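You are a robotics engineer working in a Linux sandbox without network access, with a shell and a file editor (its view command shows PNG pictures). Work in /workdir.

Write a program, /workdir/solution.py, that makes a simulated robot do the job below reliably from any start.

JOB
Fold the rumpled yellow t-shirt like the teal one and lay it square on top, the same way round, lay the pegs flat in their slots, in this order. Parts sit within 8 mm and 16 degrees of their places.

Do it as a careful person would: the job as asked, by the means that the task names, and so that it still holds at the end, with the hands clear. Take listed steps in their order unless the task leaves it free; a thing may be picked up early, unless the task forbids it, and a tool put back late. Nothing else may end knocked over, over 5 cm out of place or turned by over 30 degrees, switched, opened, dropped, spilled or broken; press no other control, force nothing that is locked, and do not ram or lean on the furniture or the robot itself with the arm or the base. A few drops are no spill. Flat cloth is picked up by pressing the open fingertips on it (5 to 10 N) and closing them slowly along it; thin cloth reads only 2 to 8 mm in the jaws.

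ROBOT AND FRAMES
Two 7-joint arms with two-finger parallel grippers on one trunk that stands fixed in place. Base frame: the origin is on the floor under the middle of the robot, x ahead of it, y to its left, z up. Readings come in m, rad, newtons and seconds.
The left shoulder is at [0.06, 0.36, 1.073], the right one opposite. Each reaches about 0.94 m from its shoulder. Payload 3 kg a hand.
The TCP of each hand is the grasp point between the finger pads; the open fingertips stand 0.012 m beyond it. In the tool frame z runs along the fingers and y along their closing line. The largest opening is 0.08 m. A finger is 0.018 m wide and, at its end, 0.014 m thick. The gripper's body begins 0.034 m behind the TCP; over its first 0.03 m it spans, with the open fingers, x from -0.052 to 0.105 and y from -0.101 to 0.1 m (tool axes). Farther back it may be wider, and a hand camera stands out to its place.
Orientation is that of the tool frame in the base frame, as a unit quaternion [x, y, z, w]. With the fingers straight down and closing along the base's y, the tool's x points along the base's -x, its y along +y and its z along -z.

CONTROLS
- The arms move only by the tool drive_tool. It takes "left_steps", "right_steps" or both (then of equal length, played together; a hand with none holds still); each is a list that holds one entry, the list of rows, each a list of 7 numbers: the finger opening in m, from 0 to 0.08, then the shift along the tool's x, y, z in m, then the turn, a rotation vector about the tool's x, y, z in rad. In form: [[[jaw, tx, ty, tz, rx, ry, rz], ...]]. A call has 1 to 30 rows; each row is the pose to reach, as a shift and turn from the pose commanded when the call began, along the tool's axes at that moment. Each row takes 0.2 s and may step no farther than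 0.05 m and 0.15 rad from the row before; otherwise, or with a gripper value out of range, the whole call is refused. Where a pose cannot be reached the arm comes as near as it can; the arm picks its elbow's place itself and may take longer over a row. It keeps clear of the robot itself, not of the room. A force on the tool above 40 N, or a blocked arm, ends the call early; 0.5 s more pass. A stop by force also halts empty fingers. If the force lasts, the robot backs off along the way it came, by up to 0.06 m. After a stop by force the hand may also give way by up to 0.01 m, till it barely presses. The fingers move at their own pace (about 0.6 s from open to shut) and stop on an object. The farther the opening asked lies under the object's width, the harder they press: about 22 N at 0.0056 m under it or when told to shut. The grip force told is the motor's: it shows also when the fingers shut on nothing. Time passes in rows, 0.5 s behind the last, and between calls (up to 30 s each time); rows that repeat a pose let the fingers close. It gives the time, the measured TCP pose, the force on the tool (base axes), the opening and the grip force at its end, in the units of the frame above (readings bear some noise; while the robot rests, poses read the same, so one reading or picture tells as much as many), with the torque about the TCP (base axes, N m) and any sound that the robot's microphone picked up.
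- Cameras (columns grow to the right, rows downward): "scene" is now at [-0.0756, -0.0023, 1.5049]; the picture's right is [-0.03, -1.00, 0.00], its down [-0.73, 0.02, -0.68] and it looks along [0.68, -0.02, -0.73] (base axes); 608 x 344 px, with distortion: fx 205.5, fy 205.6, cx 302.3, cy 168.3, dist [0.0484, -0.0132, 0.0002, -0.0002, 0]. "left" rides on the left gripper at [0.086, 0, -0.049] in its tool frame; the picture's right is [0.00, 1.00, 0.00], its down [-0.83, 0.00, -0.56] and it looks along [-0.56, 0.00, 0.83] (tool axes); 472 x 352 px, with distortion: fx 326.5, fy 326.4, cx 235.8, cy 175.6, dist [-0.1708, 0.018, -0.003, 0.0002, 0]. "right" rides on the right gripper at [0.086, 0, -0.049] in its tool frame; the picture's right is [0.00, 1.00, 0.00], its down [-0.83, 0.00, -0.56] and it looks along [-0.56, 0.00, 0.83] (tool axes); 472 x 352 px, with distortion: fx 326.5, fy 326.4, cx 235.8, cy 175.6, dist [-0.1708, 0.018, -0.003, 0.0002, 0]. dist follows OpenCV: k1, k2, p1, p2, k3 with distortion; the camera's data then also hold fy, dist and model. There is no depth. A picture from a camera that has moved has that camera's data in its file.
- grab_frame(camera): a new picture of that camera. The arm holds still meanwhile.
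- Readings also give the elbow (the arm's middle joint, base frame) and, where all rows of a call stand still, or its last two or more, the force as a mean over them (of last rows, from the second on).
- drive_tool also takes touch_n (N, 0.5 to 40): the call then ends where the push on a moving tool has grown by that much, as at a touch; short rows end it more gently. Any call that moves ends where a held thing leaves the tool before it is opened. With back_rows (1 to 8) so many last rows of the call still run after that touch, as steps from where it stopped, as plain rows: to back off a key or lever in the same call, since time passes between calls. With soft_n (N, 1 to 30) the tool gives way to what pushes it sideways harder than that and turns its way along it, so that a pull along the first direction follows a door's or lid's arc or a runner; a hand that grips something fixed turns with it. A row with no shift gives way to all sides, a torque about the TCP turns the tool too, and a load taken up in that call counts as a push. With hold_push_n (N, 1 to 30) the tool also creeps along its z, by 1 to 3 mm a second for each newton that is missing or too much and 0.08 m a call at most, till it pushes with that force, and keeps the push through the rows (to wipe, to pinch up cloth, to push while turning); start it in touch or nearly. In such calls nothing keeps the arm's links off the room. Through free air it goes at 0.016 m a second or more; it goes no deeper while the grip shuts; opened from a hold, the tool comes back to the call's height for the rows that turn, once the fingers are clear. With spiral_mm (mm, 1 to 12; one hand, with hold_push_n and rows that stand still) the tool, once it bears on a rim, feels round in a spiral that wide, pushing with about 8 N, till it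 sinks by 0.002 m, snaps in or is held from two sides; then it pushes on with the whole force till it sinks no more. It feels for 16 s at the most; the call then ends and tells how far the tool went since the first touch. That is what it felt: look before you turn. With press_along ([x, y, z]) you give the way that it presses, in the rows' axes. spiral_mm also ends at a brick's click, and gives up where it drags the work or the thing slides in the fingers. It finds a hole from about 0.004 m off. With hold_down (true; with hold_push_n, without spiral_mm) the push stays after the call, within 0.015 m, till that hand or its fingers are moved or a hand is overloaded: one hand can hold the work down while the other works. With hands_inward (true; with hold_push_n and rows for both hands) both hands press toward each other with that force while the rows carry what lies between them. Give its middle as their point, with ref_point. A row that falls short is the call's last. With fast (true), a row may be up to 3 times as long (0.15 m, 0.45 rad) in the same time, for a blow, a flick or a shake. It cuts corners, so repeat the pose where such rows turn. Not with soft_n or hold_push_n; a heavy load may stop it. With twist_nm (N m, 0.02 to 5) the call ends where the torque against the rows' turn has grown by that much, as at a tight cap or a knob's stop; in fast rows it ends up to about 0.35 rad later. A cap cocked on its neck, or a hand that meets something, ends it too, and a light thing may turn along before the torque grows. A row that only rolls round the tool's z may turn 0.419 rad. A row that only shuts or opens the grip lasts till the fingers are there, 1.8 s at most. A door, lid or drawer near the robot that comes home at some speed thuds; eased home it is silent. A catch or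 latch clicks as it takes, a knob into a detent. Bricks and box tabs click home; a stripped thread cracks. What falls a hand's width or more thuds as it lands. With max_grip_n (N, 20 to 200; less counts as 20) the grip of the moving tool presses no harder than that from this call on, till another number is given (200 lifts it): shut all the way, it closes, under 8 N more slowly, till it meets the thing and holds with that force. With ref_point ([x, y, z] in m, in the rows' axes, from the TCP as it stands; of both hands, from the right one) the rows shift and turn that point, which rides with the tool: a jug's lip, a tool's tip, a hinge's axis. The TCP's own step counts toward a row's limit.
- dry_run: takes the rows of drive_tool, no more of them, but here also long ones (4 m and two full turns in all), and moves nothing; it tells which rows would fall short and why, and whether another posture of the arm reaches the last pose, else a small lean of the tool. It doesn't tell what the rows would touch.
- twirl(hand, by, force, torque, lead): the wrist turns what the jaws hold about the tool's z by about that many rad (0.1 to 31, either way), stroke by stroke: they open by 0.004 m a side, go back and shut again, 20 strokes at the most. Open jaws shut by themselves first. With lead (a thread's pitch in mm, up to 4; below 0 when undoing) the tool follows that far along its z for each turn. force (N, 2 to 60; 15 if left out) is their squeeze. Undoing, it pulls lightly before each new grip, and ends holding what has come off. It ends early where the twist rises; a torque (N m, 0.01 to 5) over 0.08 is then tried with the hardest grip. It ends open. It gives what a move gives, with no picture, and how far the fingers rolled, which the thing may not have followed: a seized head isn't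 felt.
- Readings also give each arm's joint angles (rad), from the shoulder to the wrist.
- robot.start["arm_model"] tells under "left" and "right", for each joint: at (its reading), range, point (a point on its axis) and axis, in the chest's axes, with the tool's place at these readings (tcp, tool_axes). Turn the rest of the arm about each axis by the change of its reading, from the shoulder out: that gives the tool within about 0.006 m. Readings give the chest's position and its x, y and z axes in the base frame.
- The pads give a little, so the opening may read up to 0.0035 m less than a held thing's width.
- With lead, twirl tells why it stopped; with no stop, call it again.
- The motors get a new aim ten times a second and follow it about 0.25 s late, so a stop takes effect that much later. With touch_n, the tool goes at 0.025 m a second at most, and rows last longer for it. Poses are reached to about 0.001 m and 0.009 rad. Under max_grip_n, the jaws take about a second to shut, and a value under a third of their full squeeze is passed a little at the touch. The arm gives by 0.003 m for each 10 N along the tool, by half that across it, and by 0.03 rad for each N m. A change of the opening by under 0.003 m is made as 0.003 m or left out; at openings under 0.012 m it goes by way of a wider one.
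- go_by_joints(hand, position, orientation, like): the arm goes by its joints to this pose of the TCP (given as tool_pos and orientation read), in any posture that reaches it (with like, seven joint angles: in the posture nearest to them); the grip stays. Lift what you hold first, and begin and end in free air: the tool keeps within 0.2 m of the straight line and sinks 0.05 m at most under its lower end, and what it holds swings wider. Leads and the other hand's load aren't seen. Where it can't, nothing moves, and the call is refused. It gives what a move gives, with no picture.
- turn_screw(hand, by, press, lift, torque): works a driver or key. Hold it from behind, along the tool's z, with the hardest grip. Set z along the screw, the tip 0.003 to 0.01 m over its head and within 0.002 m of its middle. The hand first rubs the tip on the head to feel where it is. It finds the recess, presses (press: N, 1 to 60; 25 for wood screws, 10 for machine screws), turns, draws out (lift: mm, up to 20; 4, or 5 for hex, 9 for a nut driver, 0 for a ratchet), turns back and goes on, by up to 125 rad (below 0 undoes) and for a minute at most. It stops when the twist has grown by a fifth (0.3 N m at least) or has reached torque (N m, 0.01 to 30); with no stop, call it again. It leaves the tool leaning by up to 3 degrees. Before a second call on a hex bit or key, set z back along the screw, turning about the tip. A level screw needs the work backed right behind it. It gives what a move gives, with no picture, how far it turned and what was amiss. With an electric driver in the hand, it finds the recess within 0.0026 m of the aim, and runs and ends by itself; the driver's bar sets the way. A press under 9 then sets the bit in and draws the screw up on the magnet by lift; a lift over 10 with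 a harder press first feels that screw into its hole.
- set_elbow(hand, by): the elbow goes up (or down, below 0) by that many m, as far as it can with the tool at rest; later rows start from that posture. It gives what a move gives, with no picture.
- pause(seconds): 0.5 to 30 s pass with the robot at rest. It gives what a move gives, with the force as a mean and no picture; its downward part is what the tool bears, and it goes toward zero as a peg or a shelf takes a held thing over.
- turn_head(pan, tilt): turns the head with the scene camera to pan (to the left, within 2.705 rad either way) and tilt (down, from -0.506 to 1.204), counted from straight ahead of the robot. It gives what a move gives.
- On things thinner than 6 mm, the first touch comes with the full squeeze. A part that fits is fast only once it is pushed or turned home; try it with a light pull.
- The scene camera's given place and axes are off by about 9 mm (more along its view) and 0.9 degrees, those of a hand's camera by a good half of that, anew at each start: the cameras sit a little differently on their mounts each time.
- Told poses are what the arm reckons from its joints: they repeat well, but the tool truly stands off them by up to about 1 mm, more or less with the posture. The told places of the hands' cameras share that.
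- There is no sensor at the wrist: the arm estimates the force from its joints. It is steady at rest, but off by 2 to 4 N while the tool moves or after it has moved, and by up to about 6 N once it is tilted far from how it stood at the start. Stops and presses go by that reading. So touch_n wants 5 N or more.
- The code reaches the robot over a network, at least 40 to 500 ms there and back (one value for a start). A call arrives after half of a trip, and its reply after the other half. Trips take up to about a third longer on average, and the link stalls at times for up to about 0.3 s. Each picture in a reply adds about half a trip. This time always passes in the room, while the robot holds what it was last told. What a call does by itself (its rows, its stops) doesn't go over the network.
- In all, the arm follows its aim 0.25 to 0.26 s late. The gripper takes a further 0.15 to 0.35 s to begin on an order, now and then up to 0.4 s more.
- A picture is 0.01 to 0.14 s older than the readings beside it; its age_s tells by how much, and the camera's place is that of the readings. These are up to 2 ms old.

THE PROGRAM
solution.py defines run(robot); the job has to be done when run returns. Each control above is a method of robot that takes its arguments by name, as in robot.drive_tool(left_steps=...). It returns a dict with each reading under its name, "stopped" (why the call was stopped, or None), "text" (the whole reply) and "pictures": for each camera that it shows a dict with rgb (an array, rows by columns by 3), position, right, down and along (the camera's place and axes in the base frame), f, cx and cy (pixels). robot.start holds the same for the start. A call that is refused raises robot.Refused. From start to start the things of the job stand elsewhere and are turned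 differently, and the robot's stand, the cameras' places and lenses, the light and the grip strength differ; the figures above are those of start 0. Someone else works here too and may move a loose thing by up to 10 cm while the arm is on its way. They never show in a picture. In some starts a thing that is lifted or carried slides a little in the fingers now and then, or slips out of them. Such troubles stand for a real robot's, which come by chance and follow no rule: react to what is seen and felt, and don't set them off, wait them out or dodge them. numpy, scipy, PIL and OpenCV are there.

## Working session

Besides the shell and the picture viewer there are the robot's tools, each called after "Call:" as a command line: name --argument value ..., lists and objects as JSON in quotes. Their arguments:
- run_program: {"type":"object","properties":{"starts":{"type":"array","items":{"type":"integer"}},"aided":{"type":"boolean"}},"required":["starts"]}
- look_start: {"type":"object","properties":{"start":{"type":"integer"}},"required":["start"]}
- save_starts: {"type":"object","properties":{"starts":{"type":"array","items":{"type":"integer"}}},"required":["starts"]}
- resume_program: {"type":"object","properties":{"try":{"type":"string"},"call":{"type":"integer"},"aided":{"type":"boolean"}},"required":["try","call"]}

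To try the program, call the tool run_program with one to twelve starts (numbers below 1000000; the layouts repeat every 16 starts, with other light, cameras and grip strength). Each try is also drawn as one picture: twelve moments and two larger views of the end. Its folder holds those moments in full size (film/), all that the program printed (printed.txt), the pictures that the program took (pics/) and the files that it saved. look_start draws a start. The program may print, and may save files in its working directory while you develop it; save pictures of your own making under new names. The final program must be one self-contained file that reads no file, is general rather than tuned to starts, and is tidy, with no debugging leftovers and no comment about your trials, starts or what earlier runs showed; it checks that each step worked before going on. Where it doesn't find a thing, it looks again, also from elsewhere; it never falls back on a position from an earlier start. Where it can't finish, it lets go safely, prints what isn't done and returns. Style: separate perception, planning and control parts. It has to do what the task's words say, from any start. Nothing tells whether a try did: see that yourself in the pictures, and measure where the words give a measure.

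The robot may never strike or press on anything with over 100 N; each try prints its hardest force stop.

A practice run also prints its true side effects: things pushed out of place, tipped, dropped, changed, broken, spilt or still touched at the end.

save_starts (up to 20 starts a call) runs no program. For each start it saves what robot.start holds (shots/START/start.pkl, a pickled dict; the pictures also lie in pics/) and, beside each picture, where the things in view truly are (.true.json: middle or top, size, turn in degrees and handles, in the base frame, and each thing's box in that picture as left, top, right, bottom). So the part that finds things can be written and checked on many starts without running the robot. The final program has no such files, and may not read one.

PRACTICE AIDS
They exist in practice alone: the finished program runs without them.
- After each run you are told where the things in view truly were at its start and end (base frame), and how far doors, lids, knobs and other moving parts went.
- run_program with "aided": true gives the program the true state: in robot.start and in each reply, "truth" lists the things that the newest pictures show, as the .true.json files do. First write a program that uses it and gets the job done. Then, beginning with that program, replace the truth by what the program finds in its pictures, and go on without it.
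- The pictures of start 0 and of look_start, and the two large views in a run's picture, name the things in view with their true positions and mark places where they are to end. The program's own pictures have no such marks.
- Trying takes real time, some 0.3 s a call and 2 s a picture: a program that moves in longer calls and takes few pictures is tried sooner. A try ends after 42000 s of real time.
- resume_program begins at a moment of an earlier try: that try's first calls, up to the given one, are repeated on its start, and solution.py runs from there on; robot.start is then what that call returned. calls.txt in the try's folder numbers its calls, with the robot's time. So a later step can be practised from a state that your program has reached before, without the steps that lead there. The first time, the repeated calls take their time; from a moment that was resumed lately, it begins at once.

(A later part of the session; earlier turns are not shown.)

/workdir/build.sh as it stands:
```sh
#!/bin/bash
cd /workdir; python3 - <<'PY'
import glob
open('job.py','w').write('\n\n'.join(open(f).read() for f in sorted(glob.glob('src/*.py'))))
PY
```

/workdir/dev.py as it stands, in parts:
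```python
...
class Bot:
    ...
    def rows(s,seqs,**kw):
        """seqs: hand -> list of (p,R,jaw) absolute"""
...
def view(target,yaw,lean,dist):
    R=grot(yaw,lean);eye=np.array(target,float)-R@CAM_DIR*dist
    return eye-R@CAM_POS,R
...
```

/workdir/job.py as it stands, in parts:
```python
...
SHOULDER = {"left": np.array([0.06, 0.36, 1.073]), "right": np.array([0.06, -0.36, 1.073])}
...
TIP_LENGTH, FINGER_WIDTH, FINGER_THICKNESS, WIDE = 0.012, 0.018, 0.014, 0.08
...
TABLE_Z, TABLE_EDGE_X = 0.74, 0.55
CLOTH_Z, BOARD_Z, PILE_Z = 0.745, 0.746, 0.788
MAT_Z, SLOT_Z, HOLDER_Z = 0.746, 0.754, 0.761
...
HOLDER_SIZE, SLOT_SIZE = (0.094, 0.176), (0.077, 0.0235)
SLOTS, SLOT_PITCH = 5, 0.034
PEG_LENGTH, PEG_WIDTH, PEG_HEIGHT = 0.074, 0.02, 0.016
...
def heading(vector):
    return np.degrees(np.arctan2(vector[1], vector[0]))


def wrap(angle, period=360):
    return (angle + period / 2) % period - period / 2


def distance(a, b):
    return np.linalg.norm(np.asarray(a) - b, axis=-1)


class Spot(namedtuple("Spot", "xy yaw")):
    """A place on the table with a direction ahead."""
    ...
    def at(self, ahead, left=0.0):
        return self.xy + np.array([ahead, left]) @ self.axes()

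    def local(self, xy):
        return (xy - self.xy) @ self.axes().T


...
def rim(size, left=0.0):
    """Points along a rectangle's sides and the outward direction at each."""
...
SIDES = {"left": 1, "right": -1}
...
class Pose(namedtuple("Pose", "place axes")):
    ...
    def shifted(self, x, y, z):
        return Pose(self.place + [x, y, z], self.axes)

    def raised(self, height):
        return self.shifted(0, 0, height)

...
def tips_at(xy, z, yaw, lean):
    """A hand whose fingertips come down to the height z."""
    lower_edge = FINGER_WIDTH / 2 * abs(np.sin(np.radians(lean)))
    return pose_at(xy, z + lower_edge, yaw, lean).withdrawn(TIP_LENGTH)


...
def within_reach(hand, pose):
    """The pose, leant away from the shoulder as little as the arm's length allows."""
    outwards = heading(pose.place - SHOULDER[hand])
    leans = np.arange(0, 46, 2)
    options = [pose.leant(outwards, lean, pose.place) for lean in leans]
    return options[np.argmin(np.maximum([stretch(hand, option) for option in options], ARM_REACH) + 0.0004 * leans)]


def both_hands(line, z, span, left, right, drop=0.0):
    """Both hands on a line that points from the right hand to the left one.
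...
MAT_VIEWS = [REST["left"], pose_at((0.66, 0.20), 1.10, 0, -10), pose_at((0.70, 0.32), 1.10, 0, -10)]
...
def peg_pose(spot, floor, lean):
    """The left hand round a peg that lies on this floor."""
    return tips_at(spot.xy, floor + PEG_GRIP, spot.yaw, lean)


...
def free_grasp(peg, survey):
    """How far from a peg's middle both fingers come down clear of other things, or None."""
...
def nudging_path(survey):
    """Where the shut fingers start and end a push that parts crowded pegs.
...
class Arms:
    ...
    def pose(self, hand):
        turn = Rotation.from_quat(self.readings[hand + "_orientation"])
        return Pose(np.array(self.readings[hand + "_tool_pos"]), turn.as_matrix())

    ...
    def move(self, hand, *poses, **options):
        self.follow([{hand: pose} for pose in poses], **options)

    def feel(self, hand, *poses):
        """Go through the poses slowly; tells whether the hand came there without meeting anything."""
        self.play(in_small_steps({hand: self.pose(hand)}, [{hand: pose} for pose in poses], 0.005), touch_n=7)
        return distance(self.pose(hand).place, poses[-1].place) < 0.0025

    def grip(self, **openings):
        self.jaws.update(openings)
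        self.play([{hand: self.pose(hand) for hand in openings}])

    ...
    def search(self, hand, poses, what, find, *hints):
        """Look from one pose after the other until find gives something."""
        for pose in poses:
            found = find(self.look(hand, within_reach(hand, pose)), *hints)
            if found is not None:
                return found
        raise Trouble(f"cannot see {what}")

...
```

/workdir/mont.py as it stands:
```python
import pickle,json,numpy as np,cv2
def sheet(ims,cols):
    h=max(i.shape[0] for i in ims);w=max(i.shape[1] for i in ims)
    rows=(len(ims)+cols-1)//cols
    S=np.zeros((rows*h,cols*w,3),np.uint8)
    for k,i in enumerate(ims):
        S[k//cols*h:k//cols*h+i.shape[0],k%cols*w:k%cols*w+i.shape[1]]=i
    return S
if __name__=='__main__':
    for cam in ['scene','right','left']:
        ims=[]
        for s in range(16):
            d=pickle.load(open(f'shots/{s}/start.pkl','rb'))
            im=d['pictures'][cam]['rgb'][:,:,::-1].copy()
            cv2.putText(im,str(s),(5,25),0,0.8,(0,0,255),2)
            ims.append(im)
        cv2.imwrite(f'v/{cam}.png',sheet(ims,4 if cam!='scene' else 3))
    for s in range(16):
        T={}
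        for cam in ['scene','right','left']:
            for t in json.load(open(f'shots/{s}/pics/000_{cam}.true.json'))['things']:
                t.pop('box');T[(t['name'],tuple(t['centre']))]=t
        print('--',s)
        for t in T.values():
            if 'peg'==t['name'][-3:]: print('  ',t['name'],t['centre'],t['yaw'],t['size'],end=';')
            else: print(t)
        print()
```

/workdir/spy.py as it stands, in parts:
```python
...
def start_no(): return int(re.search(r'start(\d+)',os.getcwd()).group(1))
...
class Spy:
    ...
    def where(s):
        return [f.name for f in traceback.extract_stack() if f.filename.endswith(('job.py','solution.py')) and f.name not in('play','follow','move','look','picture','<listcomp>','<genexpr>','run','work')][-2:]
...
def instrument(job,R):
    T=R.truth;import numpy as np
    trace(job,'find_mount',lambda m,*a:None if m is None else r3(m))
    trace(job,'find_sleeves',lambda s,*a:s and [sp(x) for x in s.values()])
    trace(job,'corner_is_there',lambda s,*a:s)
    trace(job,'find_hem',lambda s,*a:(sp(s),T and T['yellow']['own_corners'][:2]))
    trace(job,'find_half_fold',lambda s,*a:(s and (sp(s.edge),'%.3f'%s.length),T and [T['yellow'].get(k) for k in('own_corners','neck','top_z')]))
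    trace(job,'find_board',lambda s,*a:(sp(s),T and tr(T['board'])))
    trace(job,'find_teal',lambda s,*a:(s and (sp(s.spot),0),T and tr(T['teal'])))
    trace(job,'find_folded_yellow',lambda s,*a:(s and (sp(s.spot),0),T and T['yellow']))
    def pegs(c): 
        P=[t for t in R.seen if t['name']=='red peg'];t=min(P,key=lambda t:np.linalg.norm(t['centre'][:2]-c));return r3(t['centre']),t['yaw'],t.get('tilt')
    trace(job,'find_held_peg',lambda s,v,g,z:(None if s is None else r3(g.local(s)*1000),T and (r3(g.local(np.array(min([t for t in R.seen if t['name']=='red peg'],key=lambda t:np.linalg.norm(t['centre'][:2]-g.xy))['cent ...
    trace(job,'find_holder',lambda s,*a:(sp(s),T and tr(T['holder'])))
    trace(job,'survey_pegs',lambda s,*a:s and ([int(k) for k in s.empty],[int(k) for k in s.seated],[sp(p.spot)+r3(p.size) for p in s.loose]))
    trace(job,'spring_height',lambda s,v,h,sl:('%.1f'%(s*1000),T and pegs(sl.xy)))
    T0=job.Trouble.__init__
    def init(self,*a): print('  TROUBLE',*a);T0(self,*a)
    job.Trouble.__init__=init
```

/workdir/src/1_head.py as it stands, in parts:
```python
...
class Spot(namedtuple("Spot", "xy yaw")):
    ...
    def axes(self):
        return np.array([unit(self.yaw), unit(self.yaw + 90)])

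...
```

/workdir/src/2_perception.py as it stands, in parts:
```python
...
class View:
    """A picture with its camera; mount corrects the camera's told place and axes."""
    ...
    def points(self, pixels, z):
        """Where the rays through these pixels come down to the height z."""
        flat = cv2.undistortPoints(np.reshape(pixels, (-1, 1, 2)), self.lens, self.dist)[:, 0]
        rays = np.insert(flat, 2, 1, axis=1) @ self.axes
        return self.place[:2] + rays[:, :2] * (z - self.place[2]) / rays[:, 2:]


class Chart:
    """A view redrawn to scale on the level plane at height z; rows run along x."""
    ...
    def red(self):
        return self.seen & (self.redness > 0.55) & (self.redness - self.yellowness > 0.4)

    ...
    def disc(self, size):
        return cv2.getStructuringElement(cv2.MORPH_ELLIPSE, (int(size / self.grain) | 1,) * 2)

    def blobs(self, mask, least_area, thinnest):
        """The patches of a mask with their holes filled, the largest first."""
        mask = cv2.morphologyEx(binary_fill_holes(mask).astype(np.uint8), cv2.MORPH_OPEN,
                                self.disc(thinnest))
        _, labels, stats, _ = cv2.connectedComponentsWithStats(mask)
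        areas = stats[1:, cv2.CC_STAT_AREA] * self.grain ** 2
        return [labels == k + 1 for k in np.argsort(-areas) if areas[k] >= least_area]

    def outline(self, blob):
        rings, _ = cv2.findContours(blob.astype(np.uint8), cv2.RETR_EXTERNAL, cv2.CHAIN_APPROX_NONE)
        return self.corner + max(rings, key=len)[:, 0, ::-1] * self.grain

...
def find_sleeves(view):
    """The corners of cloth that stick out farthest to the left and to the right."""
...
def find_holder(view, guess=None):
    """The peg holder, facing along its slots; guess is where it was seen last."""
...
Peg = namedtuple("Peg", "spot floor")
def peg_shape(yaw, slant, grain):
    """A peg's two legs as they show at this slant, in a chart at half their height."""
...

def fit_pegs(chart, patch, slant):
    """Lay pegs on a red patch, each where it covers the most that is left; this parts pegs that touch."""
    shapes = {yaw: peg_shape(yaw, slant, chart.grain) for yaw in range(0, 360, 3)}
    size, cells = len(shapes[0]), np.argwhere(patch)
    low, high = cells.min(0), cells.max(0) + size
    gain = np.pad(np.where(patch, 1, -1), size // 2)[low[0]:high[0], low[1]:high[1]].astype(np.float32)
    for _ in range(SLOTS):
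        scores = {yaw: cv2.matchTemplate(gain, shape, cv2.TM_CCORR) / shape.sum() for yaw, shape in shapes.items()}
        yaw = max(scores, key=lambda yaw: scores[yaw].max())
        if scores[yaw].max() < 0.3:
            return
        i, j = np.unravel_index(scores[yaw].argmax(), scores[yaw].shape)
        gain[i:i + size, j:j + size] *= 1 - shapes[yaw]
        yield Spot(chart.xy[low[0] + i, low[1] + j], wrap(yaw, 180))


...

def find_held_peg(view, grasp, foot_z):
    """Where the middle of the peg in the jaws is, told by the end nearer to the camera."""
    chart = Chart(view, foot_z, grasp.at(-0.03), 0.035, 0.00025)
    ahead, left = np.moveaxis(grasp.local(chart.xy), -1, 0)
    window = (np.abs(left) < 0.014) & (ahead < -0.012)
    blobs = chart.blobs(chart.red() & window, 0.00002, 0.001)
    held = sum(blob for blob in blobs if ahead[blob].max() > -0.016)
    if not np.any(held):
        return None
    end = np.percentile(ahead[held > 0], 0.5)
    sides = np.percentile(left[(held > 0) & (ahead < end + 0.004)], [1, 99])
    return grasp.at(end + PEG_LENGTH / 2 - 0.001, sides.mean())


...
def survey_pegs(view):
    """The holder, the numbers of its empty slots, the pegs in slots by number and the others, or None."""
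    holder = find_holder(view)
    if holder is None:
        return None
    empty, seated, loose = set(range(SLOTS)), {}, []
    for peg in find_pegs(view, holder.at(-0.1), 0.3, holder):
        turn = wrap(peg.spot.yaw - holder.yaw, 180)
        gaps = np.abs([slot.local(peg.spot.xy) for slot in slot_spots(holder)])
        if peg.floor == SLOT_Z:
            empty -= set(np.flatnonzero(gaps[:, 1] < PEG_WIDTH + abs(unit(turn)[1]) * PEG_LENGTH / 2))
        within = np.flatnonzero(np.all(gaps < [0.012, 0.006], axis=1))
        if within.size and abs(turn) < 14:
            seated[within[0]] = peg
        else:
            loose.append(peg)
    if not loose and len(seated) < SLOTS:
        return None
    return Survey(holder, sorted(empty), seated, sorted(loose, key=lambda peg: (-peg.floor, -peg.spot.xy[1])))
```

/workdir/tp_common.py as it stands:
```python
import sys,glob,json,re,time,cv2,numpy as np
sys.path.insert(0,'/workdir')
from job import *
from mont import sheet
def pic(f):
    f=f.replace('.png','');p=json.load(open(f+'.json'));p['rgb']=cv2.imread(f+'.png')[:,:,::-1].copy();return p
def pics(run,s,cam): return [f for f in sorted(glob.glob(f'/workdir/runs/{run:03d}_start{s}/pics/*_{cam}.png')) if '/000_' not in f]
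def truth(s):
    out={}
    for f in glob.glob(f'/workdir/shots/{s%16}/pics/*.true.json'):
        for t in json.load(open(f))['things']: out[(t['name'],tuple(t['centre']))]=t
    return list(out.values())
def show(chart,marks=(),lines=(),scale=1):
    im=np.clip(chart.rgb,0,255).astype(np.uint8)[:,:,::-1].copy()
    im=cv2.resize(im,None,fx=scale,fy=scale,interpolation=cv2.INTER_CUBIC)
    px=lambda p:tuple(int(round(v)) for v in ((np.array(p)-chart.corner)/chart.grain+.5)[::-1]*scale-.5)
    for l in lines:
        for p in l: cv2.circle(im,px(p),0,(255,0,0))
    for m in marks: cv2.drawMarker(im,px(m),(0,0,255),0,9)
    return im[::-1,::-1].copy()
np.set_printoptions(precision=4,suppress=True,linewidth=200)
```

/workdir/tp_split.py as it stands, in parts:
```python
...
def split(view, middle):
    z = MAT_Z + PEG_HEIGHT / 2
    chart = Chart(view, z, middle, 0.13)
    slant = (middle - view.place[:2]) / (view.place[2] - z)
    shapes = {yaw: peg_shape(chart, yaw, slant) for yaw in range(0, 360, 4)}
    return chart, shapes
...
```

View /workdir/v/a.png

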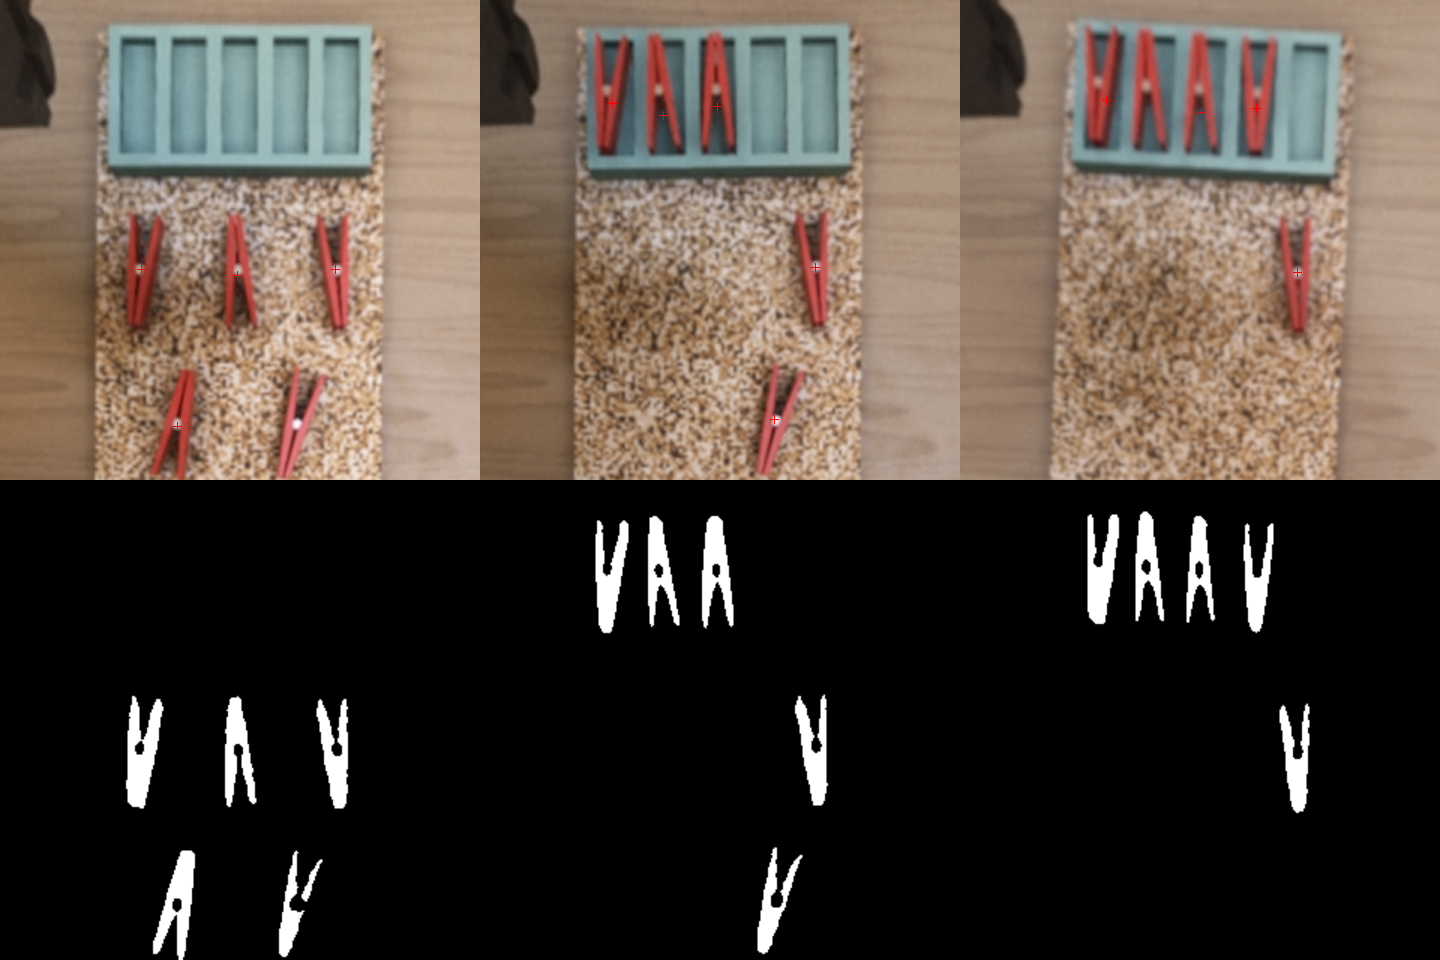

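```bash
cd /workdir; python3 - <<'E'
p='src/2_perception.py';s=open(p).read()
a=s.index('def fit_pegs');b=s.index('def find_held_peg')
s=s[:a]+'''def part_pegs(chart, patch, slant):
    """Lay pegs on a red patch of several, each where it covers the most that is left."""
    shapes = {yaw: peg_shape(yaw, slant, chart.grain) for yaw in range(0, 360, 4)}
    size, cells = len(shapes[0]), np.argwhere(patch)
    low, high = cells.min(0), cells.max(0) + size
    gain = np.pad(np.where(patch, 1, -0.5), size // 2)[low[0]:high[0], low[1]:high[1]].astype(np.float32)
    for _ in range(SLOTS):
        scores = {yaw: cv2.matchTemplate(gain, shape, cv2.TM_CCORR) / shape.sum() for yaw, shape in shapes.items()}
        yaw = max(scores, key=lambda yaw: scores[yaw].max())
        if scores[yaw].max() < 0.35:
            return
        i, j = np.unravel_index(scores[yaw].argmax(), scores[yaw].shape)
        gain[i:i + size, j:j + size] *= 1 - shapes[yaw]
        yield Spot(chart.xy[low[0] + i, low[1] + j], wrap(yaw, 180))


def find_pegs(view, middle, radius, holder):
    """The pegs in view, each with the height of what it lies on."""
    z = MAT_Z + PEG_HEIGHT / 2
    chart = Chart(view, z, middle, radius, max(0.0005, radius / 400))
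    joined = cv2.morphologyEx(chart.red().astype(np.uint8), cv2.MORPH_CLOSE, chart.disc(0.003))
    grainy = np.abs(chart.blue - cv2.GaussianBlur(chart.blue, (0, 0), 0.003 / chart.grain))
    pegs = []
    for blob in chart.blobs(joined, 0.0003, 0.0015):
        axis = np.linalg.eigh(np.cov(chart.xy[blob].T))[1][:, 1]
        frame = Spot(chart.xy[blob].mean(0), wrap(heading(axis), 180))
        near, far = (cv2.dilate(blob.astype(np.uint8), chart.disc(d)) > 0 for d in (0.012, 0.03))
        floor = foot = MAT_Z if np.median(grainy[far & ~near]) > 0.025 else TABLE_Z
        if np.all(2 * np.abs(holder.local(frame.xy)) < HOLDER_SIZE):
            floor, foot = SLOT_Z, HOLDER_Z
        top, pixels = floor + PEG_HEIGHT, view.pixels(chart.outline(blob), z)
        lower, upper = (frame.local(view.points(pixels, height)) for height in (foot, top))
        low, high = np.maximum(lower.min(0), upper.min(0)), np.minimum(lower.max(0), upper.max(0))
        if np.any(high - low > [PEG_LENGTH + 0.012, PEG_WIDTH + 0.007]):
            for spot in part_pegs(chart, blob, (frame.xy - view.place[:2]) / (view.place[2] - z)):
                xy = view.points(view.pixels(spot.xy, z), (foot + top) / 2)[0]
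                pegs.append(Peg(Spot(xy, spot.yaw), floor))
        elif high[0] - low[0] > 0.7 * PEG_LENGTH:
            pegs.append(Peg(Spot(frame.at(*(low + high) / 2), frame.yaw), floor))
    return pegs


'''+s[b:]
open(p,'w').write(s)
E
./build.sh
cat > tp_split2.py <<'E'
# synthetic clumps from real single-peg masks
from tp_common import *
import job
from scipy.ndimage import shift as nshift, rotate
rng=np.random.default_rng(0);errs=[];bad=0;N=0;ims=[]
for d in sorted(glob.glob('runs/028_start*')):
    v=View(pic(d+'/pics/003_left.png'));h=find_holder(v);z=MAT_Z+.008
    P=find_pegs(v,h.at(-.1),.3,h)
    if len(P)!=5: print('count',d,len(P))
    c=Chart(v,z,h.at(-.16),.15,.00075);j=cv2.morphologyEx(c.red().astype(np.uint8),cv2.MORPH_CLOSE,c.disc(.003))
    B=c.blobs(j,.0003,.0015)
    own=lambda p:min(B,key=lambda b:distance(c.xy[b].mean(0),p.spot.xy))
    for t in range(4):
        a,b=[P[k] for k in rng.choice(len(P),2,replace=False)]
        if distance(a.spot.xy,b.spot.xy)>.12: continue
        A,Bm=own(a),own(b);dirn=(a.spot.xy+rng.normal(0,[.025,.005])-b.spot.xy);dirn/=np.linalg.norm(dirn)
        for k in range(200):
            m=np.round(dirn*k).astype(int);S=np.roll(Bm,m,(0,1))
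            if (S&A).sum()>30: break
        else: continue
        patch=A|S;slant=(c.xy[patch].mean(0)-v.place[:2])/(v.place[2]-z)
        F=list(part_pegs(c,patch,slant));N+=1
        if len(F)!=2: bad+=1;print('n',len(F),d);continue
        for T in(a.spot,Spot(b.spot.xy+m*c.grain,b.spot.yaw)):
            f=min(F,key=lambda f:distance(f.xy,T.xy));errs.append([*T.local(f.xy)*1000,wrap(f.yaw-T.yaw,180)])
E_=np.array(errs);print(N,bad,E_.mean(0),E_.std(0),np.abs(E_).max(0))
for k in (31,128):
    v=View(pic('runs/029_start91/pics/%03d_left.png'%k));t=time.time();s=survey_pegs(v);print(time.time()-t,s.empty,list(s.seated),[(p.spot,free_grasp(p,s)) for p in s.loose]);print([p.place for p in nudging_path(s)])
v=View(pic(sorted(glob.glob('runs/029_start91/pics/*_left.png'))[-1]));s=survey_pegs(v);print(s.empty,list(s.seated),[(p.spot,free_grasp(p,s)) for p in s.loose]);print([p.place for p in nudging_path(s)])
for d in('029_start88','029_start90'):
    v=View(pic(sorted(glob.glob(f'runs/{d}/pics/*_left.png'))[-1]));s=survey_pegs(v);print(s.empty,[s.holder.local(p.spot.xy) for p in s.seated.values()],s.loose)
E
time python3 tp_split2.py
```

```text
Traceback (most recent call last):
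  File "/workdir/tp_split2.py", line 7, in <module>
    v=View(pic(d+'/pics/003_left.png'));h=find_holder(v);z=MAT_Z+.008
           ~~~^^^^^^^^^^^^^^^^^^^^^^^^
  File "/workdir/tp_common.py", line 6, in pic
    f=f.replace('.png','');p=json.load(open(f+'.json'));p['rgb']=cv2.imread(f+'.png')[:,:,::-1].copy();return p
                                       ~~~~^^^^^^^^^^^
FileNotFoundError: [Errno 2] No such file or directory: 'runs/028_start64/pics/003_left.json'

real	0m0.694s
user	0m0.767s
sys	0m0.069s
```

```bash
cd /workdir; sed -i "s#pic(d+'/pics/003_left.png')#pic([f for f in sorted(glob.glob(d+'/pics/*_left.png')) if '/000_' not in f][0])#" tp_split2.py; time python3 tp_split2.py
```

```text
n 1 runs/028_start69
35 1 [1.0995 0.0525 0.105 ] [2.0629 1.7259 3.5366] [ 6.7167  9.7753 20.322 ]
1.2432937622070312 [0, 1, 2, 3, 4] [] [(Spot(xy=array([0.7554, 0.3833]), yaw=-12.0), None), (Spot(xy=array([0.65  , 0.3695]), yaw=np.float64(-17.064033508053768)), 0.0), (Spot(xy=array([0.7366, 0.3578]), yaw=12.0), -0.027), (Spot(xy=array([0.6405, 0.2908]), yaw=np.float64(-20.149189559008192)), 0.0), (Spot(xy=array([0.7394, 0.2543]), yaw=np.float64(-0.8087693106936058)), 0.0)]
[array([0.6924, 0.2814, 0.7674]), array([0.6614, 0.2928, 0.7674])]
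1.2608139514923096 [2, 3, 4] [np.int64(0), np.int64(1)] [(Spot(xy=array([0.7548, 0.385 ]), yaw=-8.0), None), (Spot(xy=array([0.6497, 0.3694]), yaw=np.float64(-16.986565359266535)), 0.0), (Spot(xy=array([0.7713, 0.364 ]), yaw=0.0), None)]
[array([0.6993, 0.3543, 0.7674]), array([0.6534, 0.3683, 0.7674])]
[3, 4] [np.int64(0), np.int64(1), np.int64(2)] [(Spot(xy=array([0.7561, 0.3851]), yaw=-8.0), -0.021), (Spot(xy=array([0.7861, 0.3619]), yaw=8.0), None)]
[array([0.8088, 0.3868, 0.7674]), array([0.7612, 0.3935, 0.7674])]
[] [array([-0.    ,  0.0302]), array([-0.0024,  0.0701]), array([0.001 , 0.0002]), array([-0.0024, -0.0692]), array([-0.0025, -0.0335])] []
[] [array([-0.0022,  0.0711]), array([-0.0001,  0.0004]), array([-0.0025, -0.0694]), array([-0.0001,  0.0387]), array([-0.0026, -0.0332])] []
real	0m39.481s
user	0m37.787s
sys	0m1.062s
```

```bash
cd /workdir; sed -i 's/gaps < \[0.012, 0.006\]/gaps < [0.012, 0.008]/' src/2_perception.py; ./build.sh; cat tp_tuck.py tp_tuck2.py; python3 tp_tuck.py 029; python3 tp_tuck.py 028; python3 tp_tuck2.py 029_start84 029_start88 029_start86 029_start83 028_start73 028_start75
```

```text
from tp_common import *
ims=[]
for d in sorted(glob.glob('runs/'+sys.argv[1]+'_start*')):
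    fs=[f for f in sorted(glob.glob(d+'/pics/*_left.json')) if abs(json.load(open(f))['position'][0]-0.46)<0.015 and abs(json.load(open(f))['position'][2]-1.18)<0.015 and '/000_' not in f]
    if not fs: continue
    v=View(pic(fs[0][:-5]));hem=find_hem(v)
    if hem is None: print(d,'no hem');continue
    chart,blob=yellow_blob(v);a,b=hem.local(chart.xy[blob]).T
    D=[a[np.abs(b-y)<0.004].max() for y in(0.14,0.1,0,-0.1,-0.14)]
    p=hem.local(print_middle(chart,blob))
    op='';sl='';neck=''
    try:
        L=open(d+'/log.txt').read().split('\n');k=[i for i,l in enumerate(L) if '= find_hem' in l][0]
        sl=[l for l in L[:k] if 'carry' in l][0];sl=' '.join(re.findall(r' o0\.(\d+)',sl))
        for l in L[k:]:
            if 'find_half' in l or 'TROUBLE' in l: op+=' '+l.strip()[:26];break
            o=re.findall(r'\|(\w) \[[^\]]*\] o0\.(00\d+)',l)
            if o and 'pinch' in l or 'carry 23' in l: op+=' '+''.join(h+x[2:] for h,x in o)
    except Exception as e: pass
    n=sum(1 for _ in open(d+'/calls.txt'))
    C=[l.split() for l in open(d+'/calls.txt')];g=[i for i,c in enumerate(C) if 'grab' in c[-1]]
    print(d[5:],'hem %.3f %.0f'%(hem.xy[0],hem.yaw),'D',(np.array(D)*1000).round().astype(int),'print %.0f'%(p[0]*1000),'sl',sl,'|',op,'| gap',g[9]-g[8] if len(g)>9 else '')
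from tp_common import *
import ast
ims=[]
for d in sys.argv[1:]:
    d='runs/'+d
    fs=[f for f in sorted(glob.glob(d+'/pics/*_left.json')) if abs(json.load(open(f))['position'][0]-0.46)<0.015 and abs(json.load(open(f))['position'][2]-1.18)<0.015 and '/000_' not in f]
    v=View(pic(fs[0][:-5]));hem=find_hem(v)
    c=Chart(v,CLOTH_Z,hem.at(0.2),0.27,0.0008)
    R=[rim(np.array([0.014,0.018]))[0]@hem.axes()+hem.at(FOLD_LINE+a,b) for a in(-.027,.027) for b in(-.14,.14)]
    im=show(c,[],R);im=im[:480];cv2.putText(im,d[5:],(5,20),0,0.7,(0,0,255),2);ims.append(im)
cv2.imwrite('v/a.png',sheet(ims,3))
029_start80 hem 0.585 1 D [336 333 307 298 294] print 239 sl 0027 0029 |  l41r51 l37r48 = find_half_fold (None, [[ | gap 10
029_start83 hem 0.575 1 D [323 320 219 296 296] print 235 sl 0024 0019 |  l35r38 l35r35 = find_half_fold (None, [[ | gap 10
029_start84 hem 0.562 -0 D [336 332 319 318 316] print 236 sl 0026 0027 |  l38r45 l35r42 = find_half_fold (('[0.670 | gap 10
029_start85 hem 0.580 -1 D [350 337 322 300 306] print 226 sl 0027 0027 |  l42r24 l39r24 = find_half_fold (('[0.671 | gap 10
029_start86 hem 0.580 -2 D [348 348 332 302 324] print 235 sl 0028 0034 |  l39r39 l37r36 = find_half_fold (('[0.665 | gap 10
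029_start87 hem 0.584 -0 D [316 315 217 303 304] print 234 sl 0023 0023 |  l39r25 l39r14 = find_half_fold (('[0.674 | gap 10
029_start88 hem 0.576 1 D [343 336 317 317 315] print 239 sl 0027 0024 |  l37r34 l37r34 = find_half_fold (('[0.658 | gap 10
029_start89 hem 0.591 2 D [328 319 283 288 293] print 236 sl 0026 0027 |  l43r61 l39r51 = find_half_fold (None, [[ | gap 10
028_start64 hem 0.579 1 D [327 327 213 308 300] print 230 sl  |  | gap 10
028_start65 hem 0.569 -0 D [339 331 319 308 309] print 237 sl  |  | gap 10
028_start67 hem 0.586 1 D [342 337 227 321 319] print 245 sl  |  | gap 10
028_start68 hem 0.567 -1 D [339 334 316 313 314] print 237 sl  |  | gap 10
028_start69 hem 0.566 1 D [320 314 304 301 304] print 232 sl  |  | gap 10
028_start71 hem 0.575 0 D [329 326 315 312 311] print 235 sl  |  | gap 10
028_start72 hem 0.571 -0 D [330 325 313 305 300] print 229 sl  |  | gap 10
028_start73 hem 0.572 2 D [320 314 297 288 293] print 229 sl  |  | gap 13
028_start75 hem 0.576 0 D [326 321 308 310 306] print 228 sl  |  | gap 10
028_start76 hem 0.581 2 D [344 348 332 320 314] print 234 sl  |  | gap 10
028_start77 hem 0.574 1 D [330 333 314 313 309] print 236 sl  |  | gap 10
028_start79 hem 0.575 1 D [334 330 318 308 305] print 233 sl  |  | gap 10
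```

View /workdir/v/a.png

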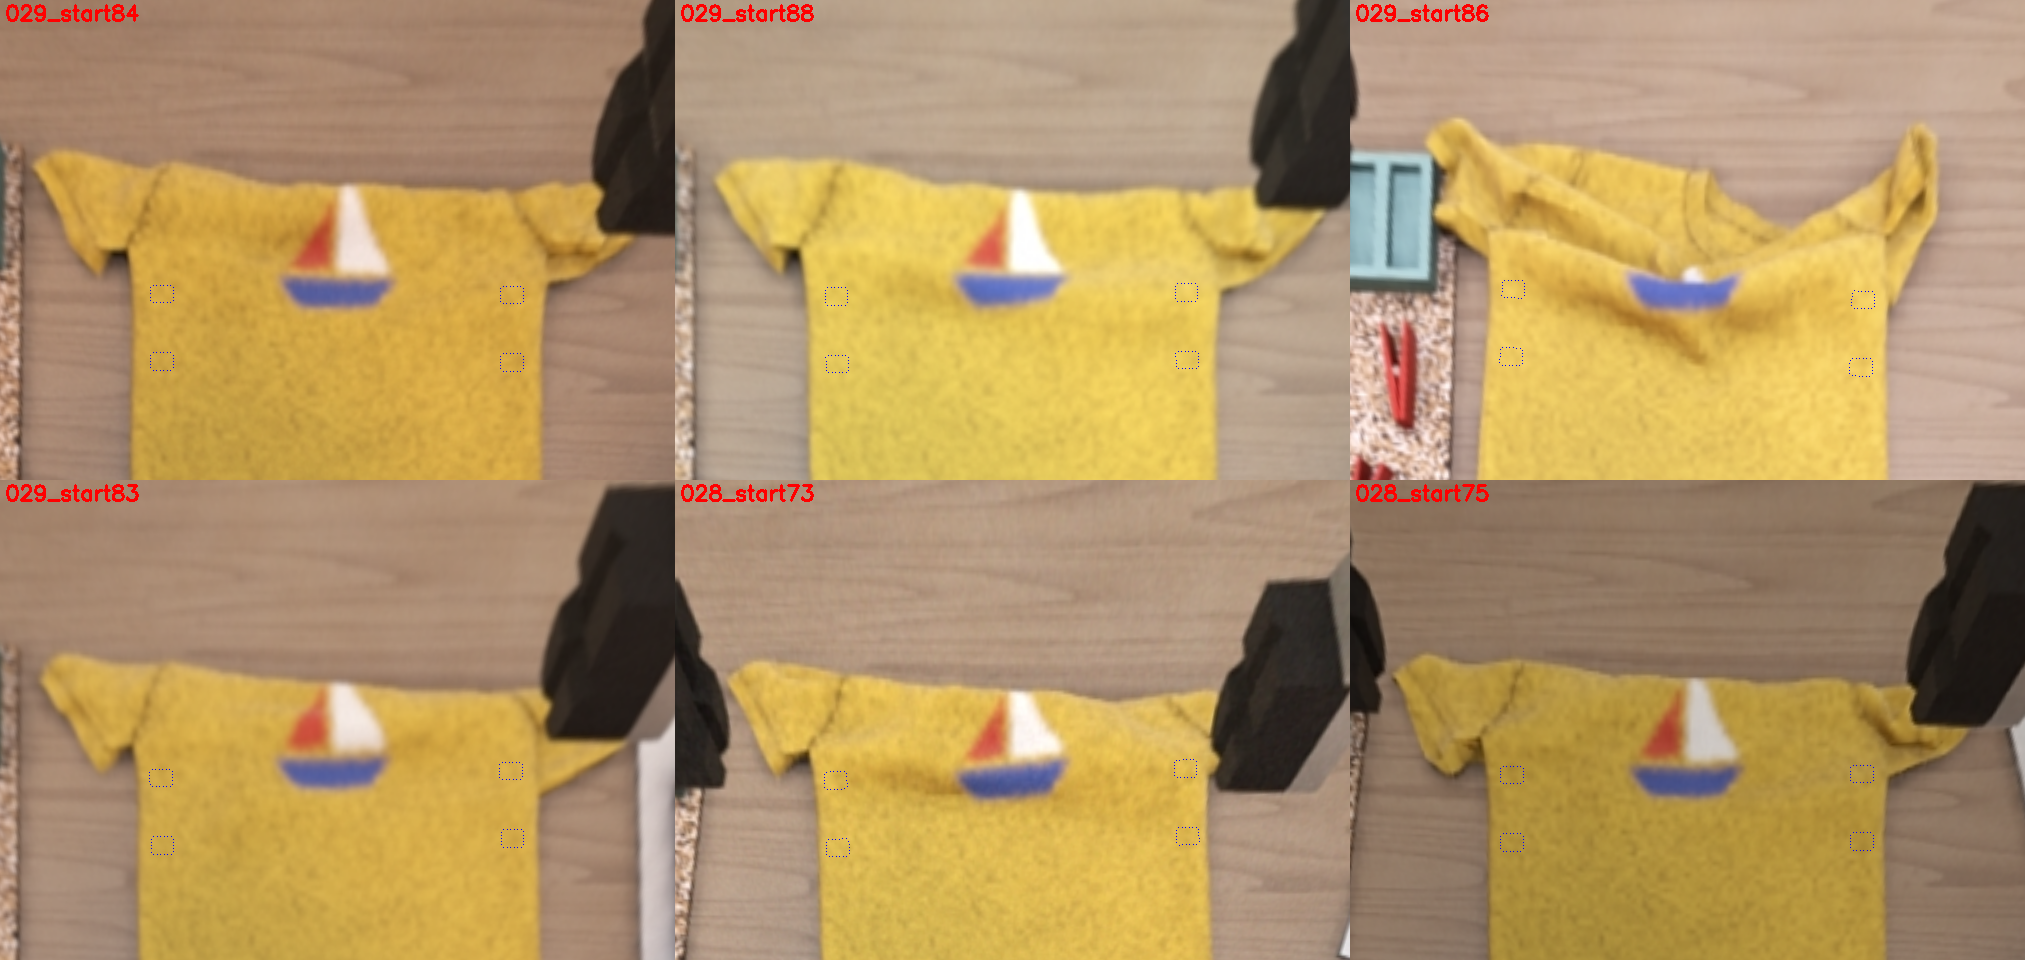

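```bash
cd /workdir; cat > tp_slv.py <<'E'
from tp_common import *
ims=[]
for d in sys.argv[1:]:
    d='runs/'+d
    L=[f for f in sorted(glob.glob(d+'/pics/*_left.png')) if '/000_' not in f]
    M=re.search(r'find_mount \[(.*?)\]',open(d+'/log.txt').read());m=np.array(M.group(1).split(),float)
    v=View(pic(L[5]),m);S=find_sleeves(v);print(d,S)
    ims.append(show(Chart(v,CLOTH_Z,(0.79,-0.14),0.17,0.0007),[t.xy for t in S.values()]))
    vr=View(pic([f for f in sorted(glob.glob(d+'/pics/*_right.png')) if '/000_' not in f][0]))
    t=S['right'];xy=t.at(.023);fr=Spot(xy,heading(xy-SHOULDER['right'][:2]))
    R=[rim(np.array([0.018,0.014]))[0]@fr.axes()+fr.at(0,b) for b in(-.0245,.0245)]
    ims.append(show(Chart(vr,CLOTH_Z,t.at(.04),0.085,0.00035),[t.xy,xy],R))
    t=S['left'];xy=t.at(.016);fr=Spot(xy,heading(xy-SHOULDER['left'][:2]))
    R=[rim(np.array([0.018,0.014]))[0]@fr.axes()+fr.at(0,b) for b in(-.0245,.0245)]
    ims.append(show(Chart(View(pic(L[6]),m),CLOTH_Z,t.at(.04),0.085,0.00035),[t.xy,xy],R))
cv2.imwrite('v/a.png',sheet(ims,3))
E
python3 tp_slv.py 029_start88 029_start85; grep -n -B3 -A3 corner_is_there runs/029_start81/log.txt | cut -c1-170 | head -30
```

```text
runs/029_start88 {'left': Spot(xy=array([ 0.75 , -0.027]), yaw=np.float64(-59.13248745444924)), 'right': Spot(xy=array([ 0.883, -0.247]), yaw=np.float64(97.30465670309678))}
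runs/029_start85 {'left': Spot(xy=array([ 0.749, -0.026]), yaw=np.float64(-60.45552246360896)), 'right': Spot(xy=array([ 0.881, -0.245]), yaw=np.float64(98.08593620166894))}
18-14 t22 <lambda>>spread_shirt 9r  |l [0.704 -0.021 0.914] o0.0350 f-1 e0.21 |r [0.856 -0.233 0.915] o0.0347 f-1 e-0.29
19-15 t24 <lambda>>spread_shirt 3r  |l [0.705 -0.020 0.914] o0.0350 f-0 e0.22
20-16 pic left
21:  = corner_is_there True
22-17 t26 <lambda>>spread_shirt 3r  |r [0.856 -0.232 0.915] o0.0347 f-0 e-0.29
23-18 pic right
24:  = corner_is_there False
25-  TROUBLE the sleeves are not where they were
26-Not done: folding the shirt: the sleeves are not where they were.
27-19 t27 let_go 2r  |l [0.706 -0.020 0.960] o0.0350 f-1 e0.22 |r [0.855 -0.232 0.959] o0.0347 f0 e-0.29
```

View /workdir/v/a.png

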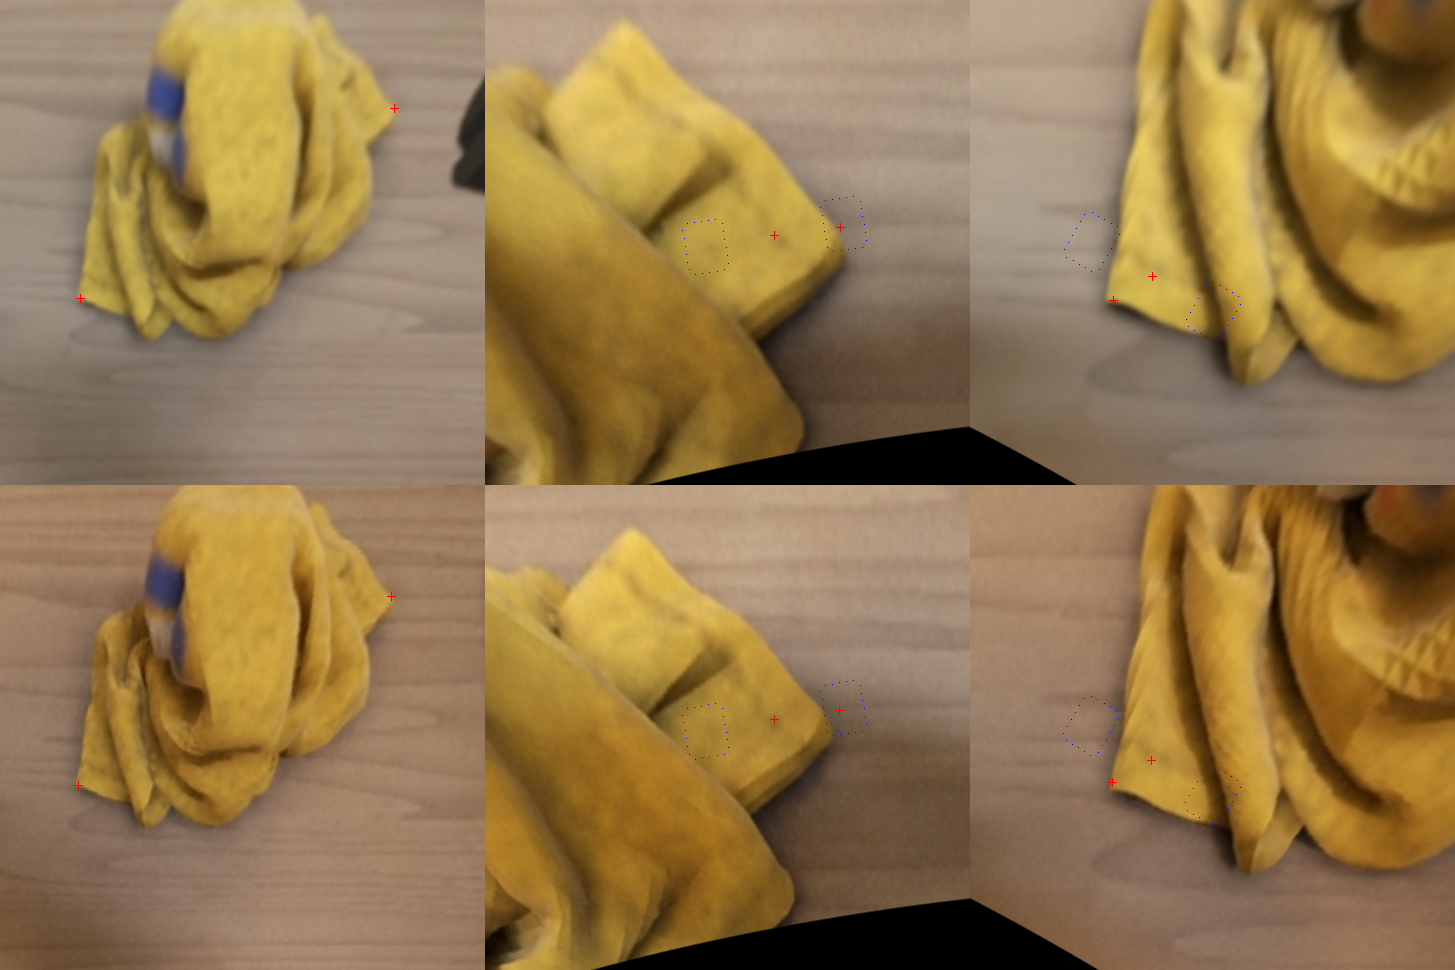

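```bash
cd /workdir; cat > solution.py <<'E'
import sys; sys.path.insert(0,'/workdir')
import job,spy,traceback,numpy as np
from job import *
V=[(.020,-.008,0),(.020,-.008,30),(.016,-.004,30)]
def run(robot):
    R=spy.Spy(robot);spy.instrument(job,R);s=spy.start_no()
    bite,delta,rtoe=V[s%3];print('VAR',V[s%3])
    def sleeve_grips(sleeves):
        grips={}
        for hand,tip in sleeves.items():
            xy=tip.at(.016) if hand=='left' else tip.at(bite,-delta)
            grips[hand]=within_reach(hand,tips_at(xy,TABLE_Z,heading(xy-SHOULDER[hand][:2]),18))
        return grips
    def spreading_path(grips):
        path=[{hand:grip.shifted(-0.04,0.03*SIDES[hand],0.095) for hand,grip in grips.items()}]
        for x,z,sp,toe,lean in [(0.58,1.15,.36,25,15),(0.48,1.12,.43,25,10),(0.50,0.98,.43,25,10),(0.66,0.86,.43,15,10),(.87,0.80,.42,5,25)]:
            path.append(both_hands(Spot(np.array([x,-0.06]),90),z,sp,(-90-toe,lean),(-90+toe+rtoe,lean)))
        return path
    job.sleeve_grips=sleeve_grips;job.spreading_path=spreading_path
    lay=job.lay_pegs
    def crowd(arms):
        rng=np.random.default_rng(s)
        arms.jaws['left']=WIDE
        sv=arms.search('left',MAT_VIEWS,'pegs',job.survey_pegs)
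        far=sorted(sv.loose,key=lambda p:-p.spot.xy[0]);rows=[sorted(far[:3],key=lambda p:-p.spot.xy[1]),sorted(far[3:],key=lambda p:-p.spot.xy[1])]
        pushes=[[(rows[0][2],rows[0][1])],[(rows[1][1],rows[1][0])],[(rows[0][2],rows[0][1]),(rows[1][1],rows[1][0])],[(rows[0][2],rows[0][0])]][s//2%4]
        for a,b in pushes:
            arms.jaws['left']=0.0;gap=sv.holder.local(b.spot.xy)[1]-sv.holder.local(a.spot.xy)[1]
            f=Spot(a.spot.xy,sv.holder.yaw);o=rng.uniform(-.004,.004)
            p0,p1=[peg_pose(Spot(f.at(o,l),f.yaw),MAT_Z,10) for l in(-.032,gap-(.036 if gap<.1 else .056))]
            arms.move('left',p0.raised(.08),p0.raised(.022));arms.feel('left',p0);arms.move('left',p1,step=.008,touch_n=12);arms.move('left',arms.pose('left').raised(.05))
        print('CROWDED');lay(arms)
    if s%2==0: job.lay_pegs=crowd
    try: job.run(R)
    except Exception: print(traceback.format_exc())
    print('END',R.maxe)
E
sed -i 's/\[sp(p.spot)+r3(p.size) for p in s.loose\]/[sp(p.spot) for p in s.loose]/' spy.py
python3 -c "import solution"
```

```text
(no output)
```

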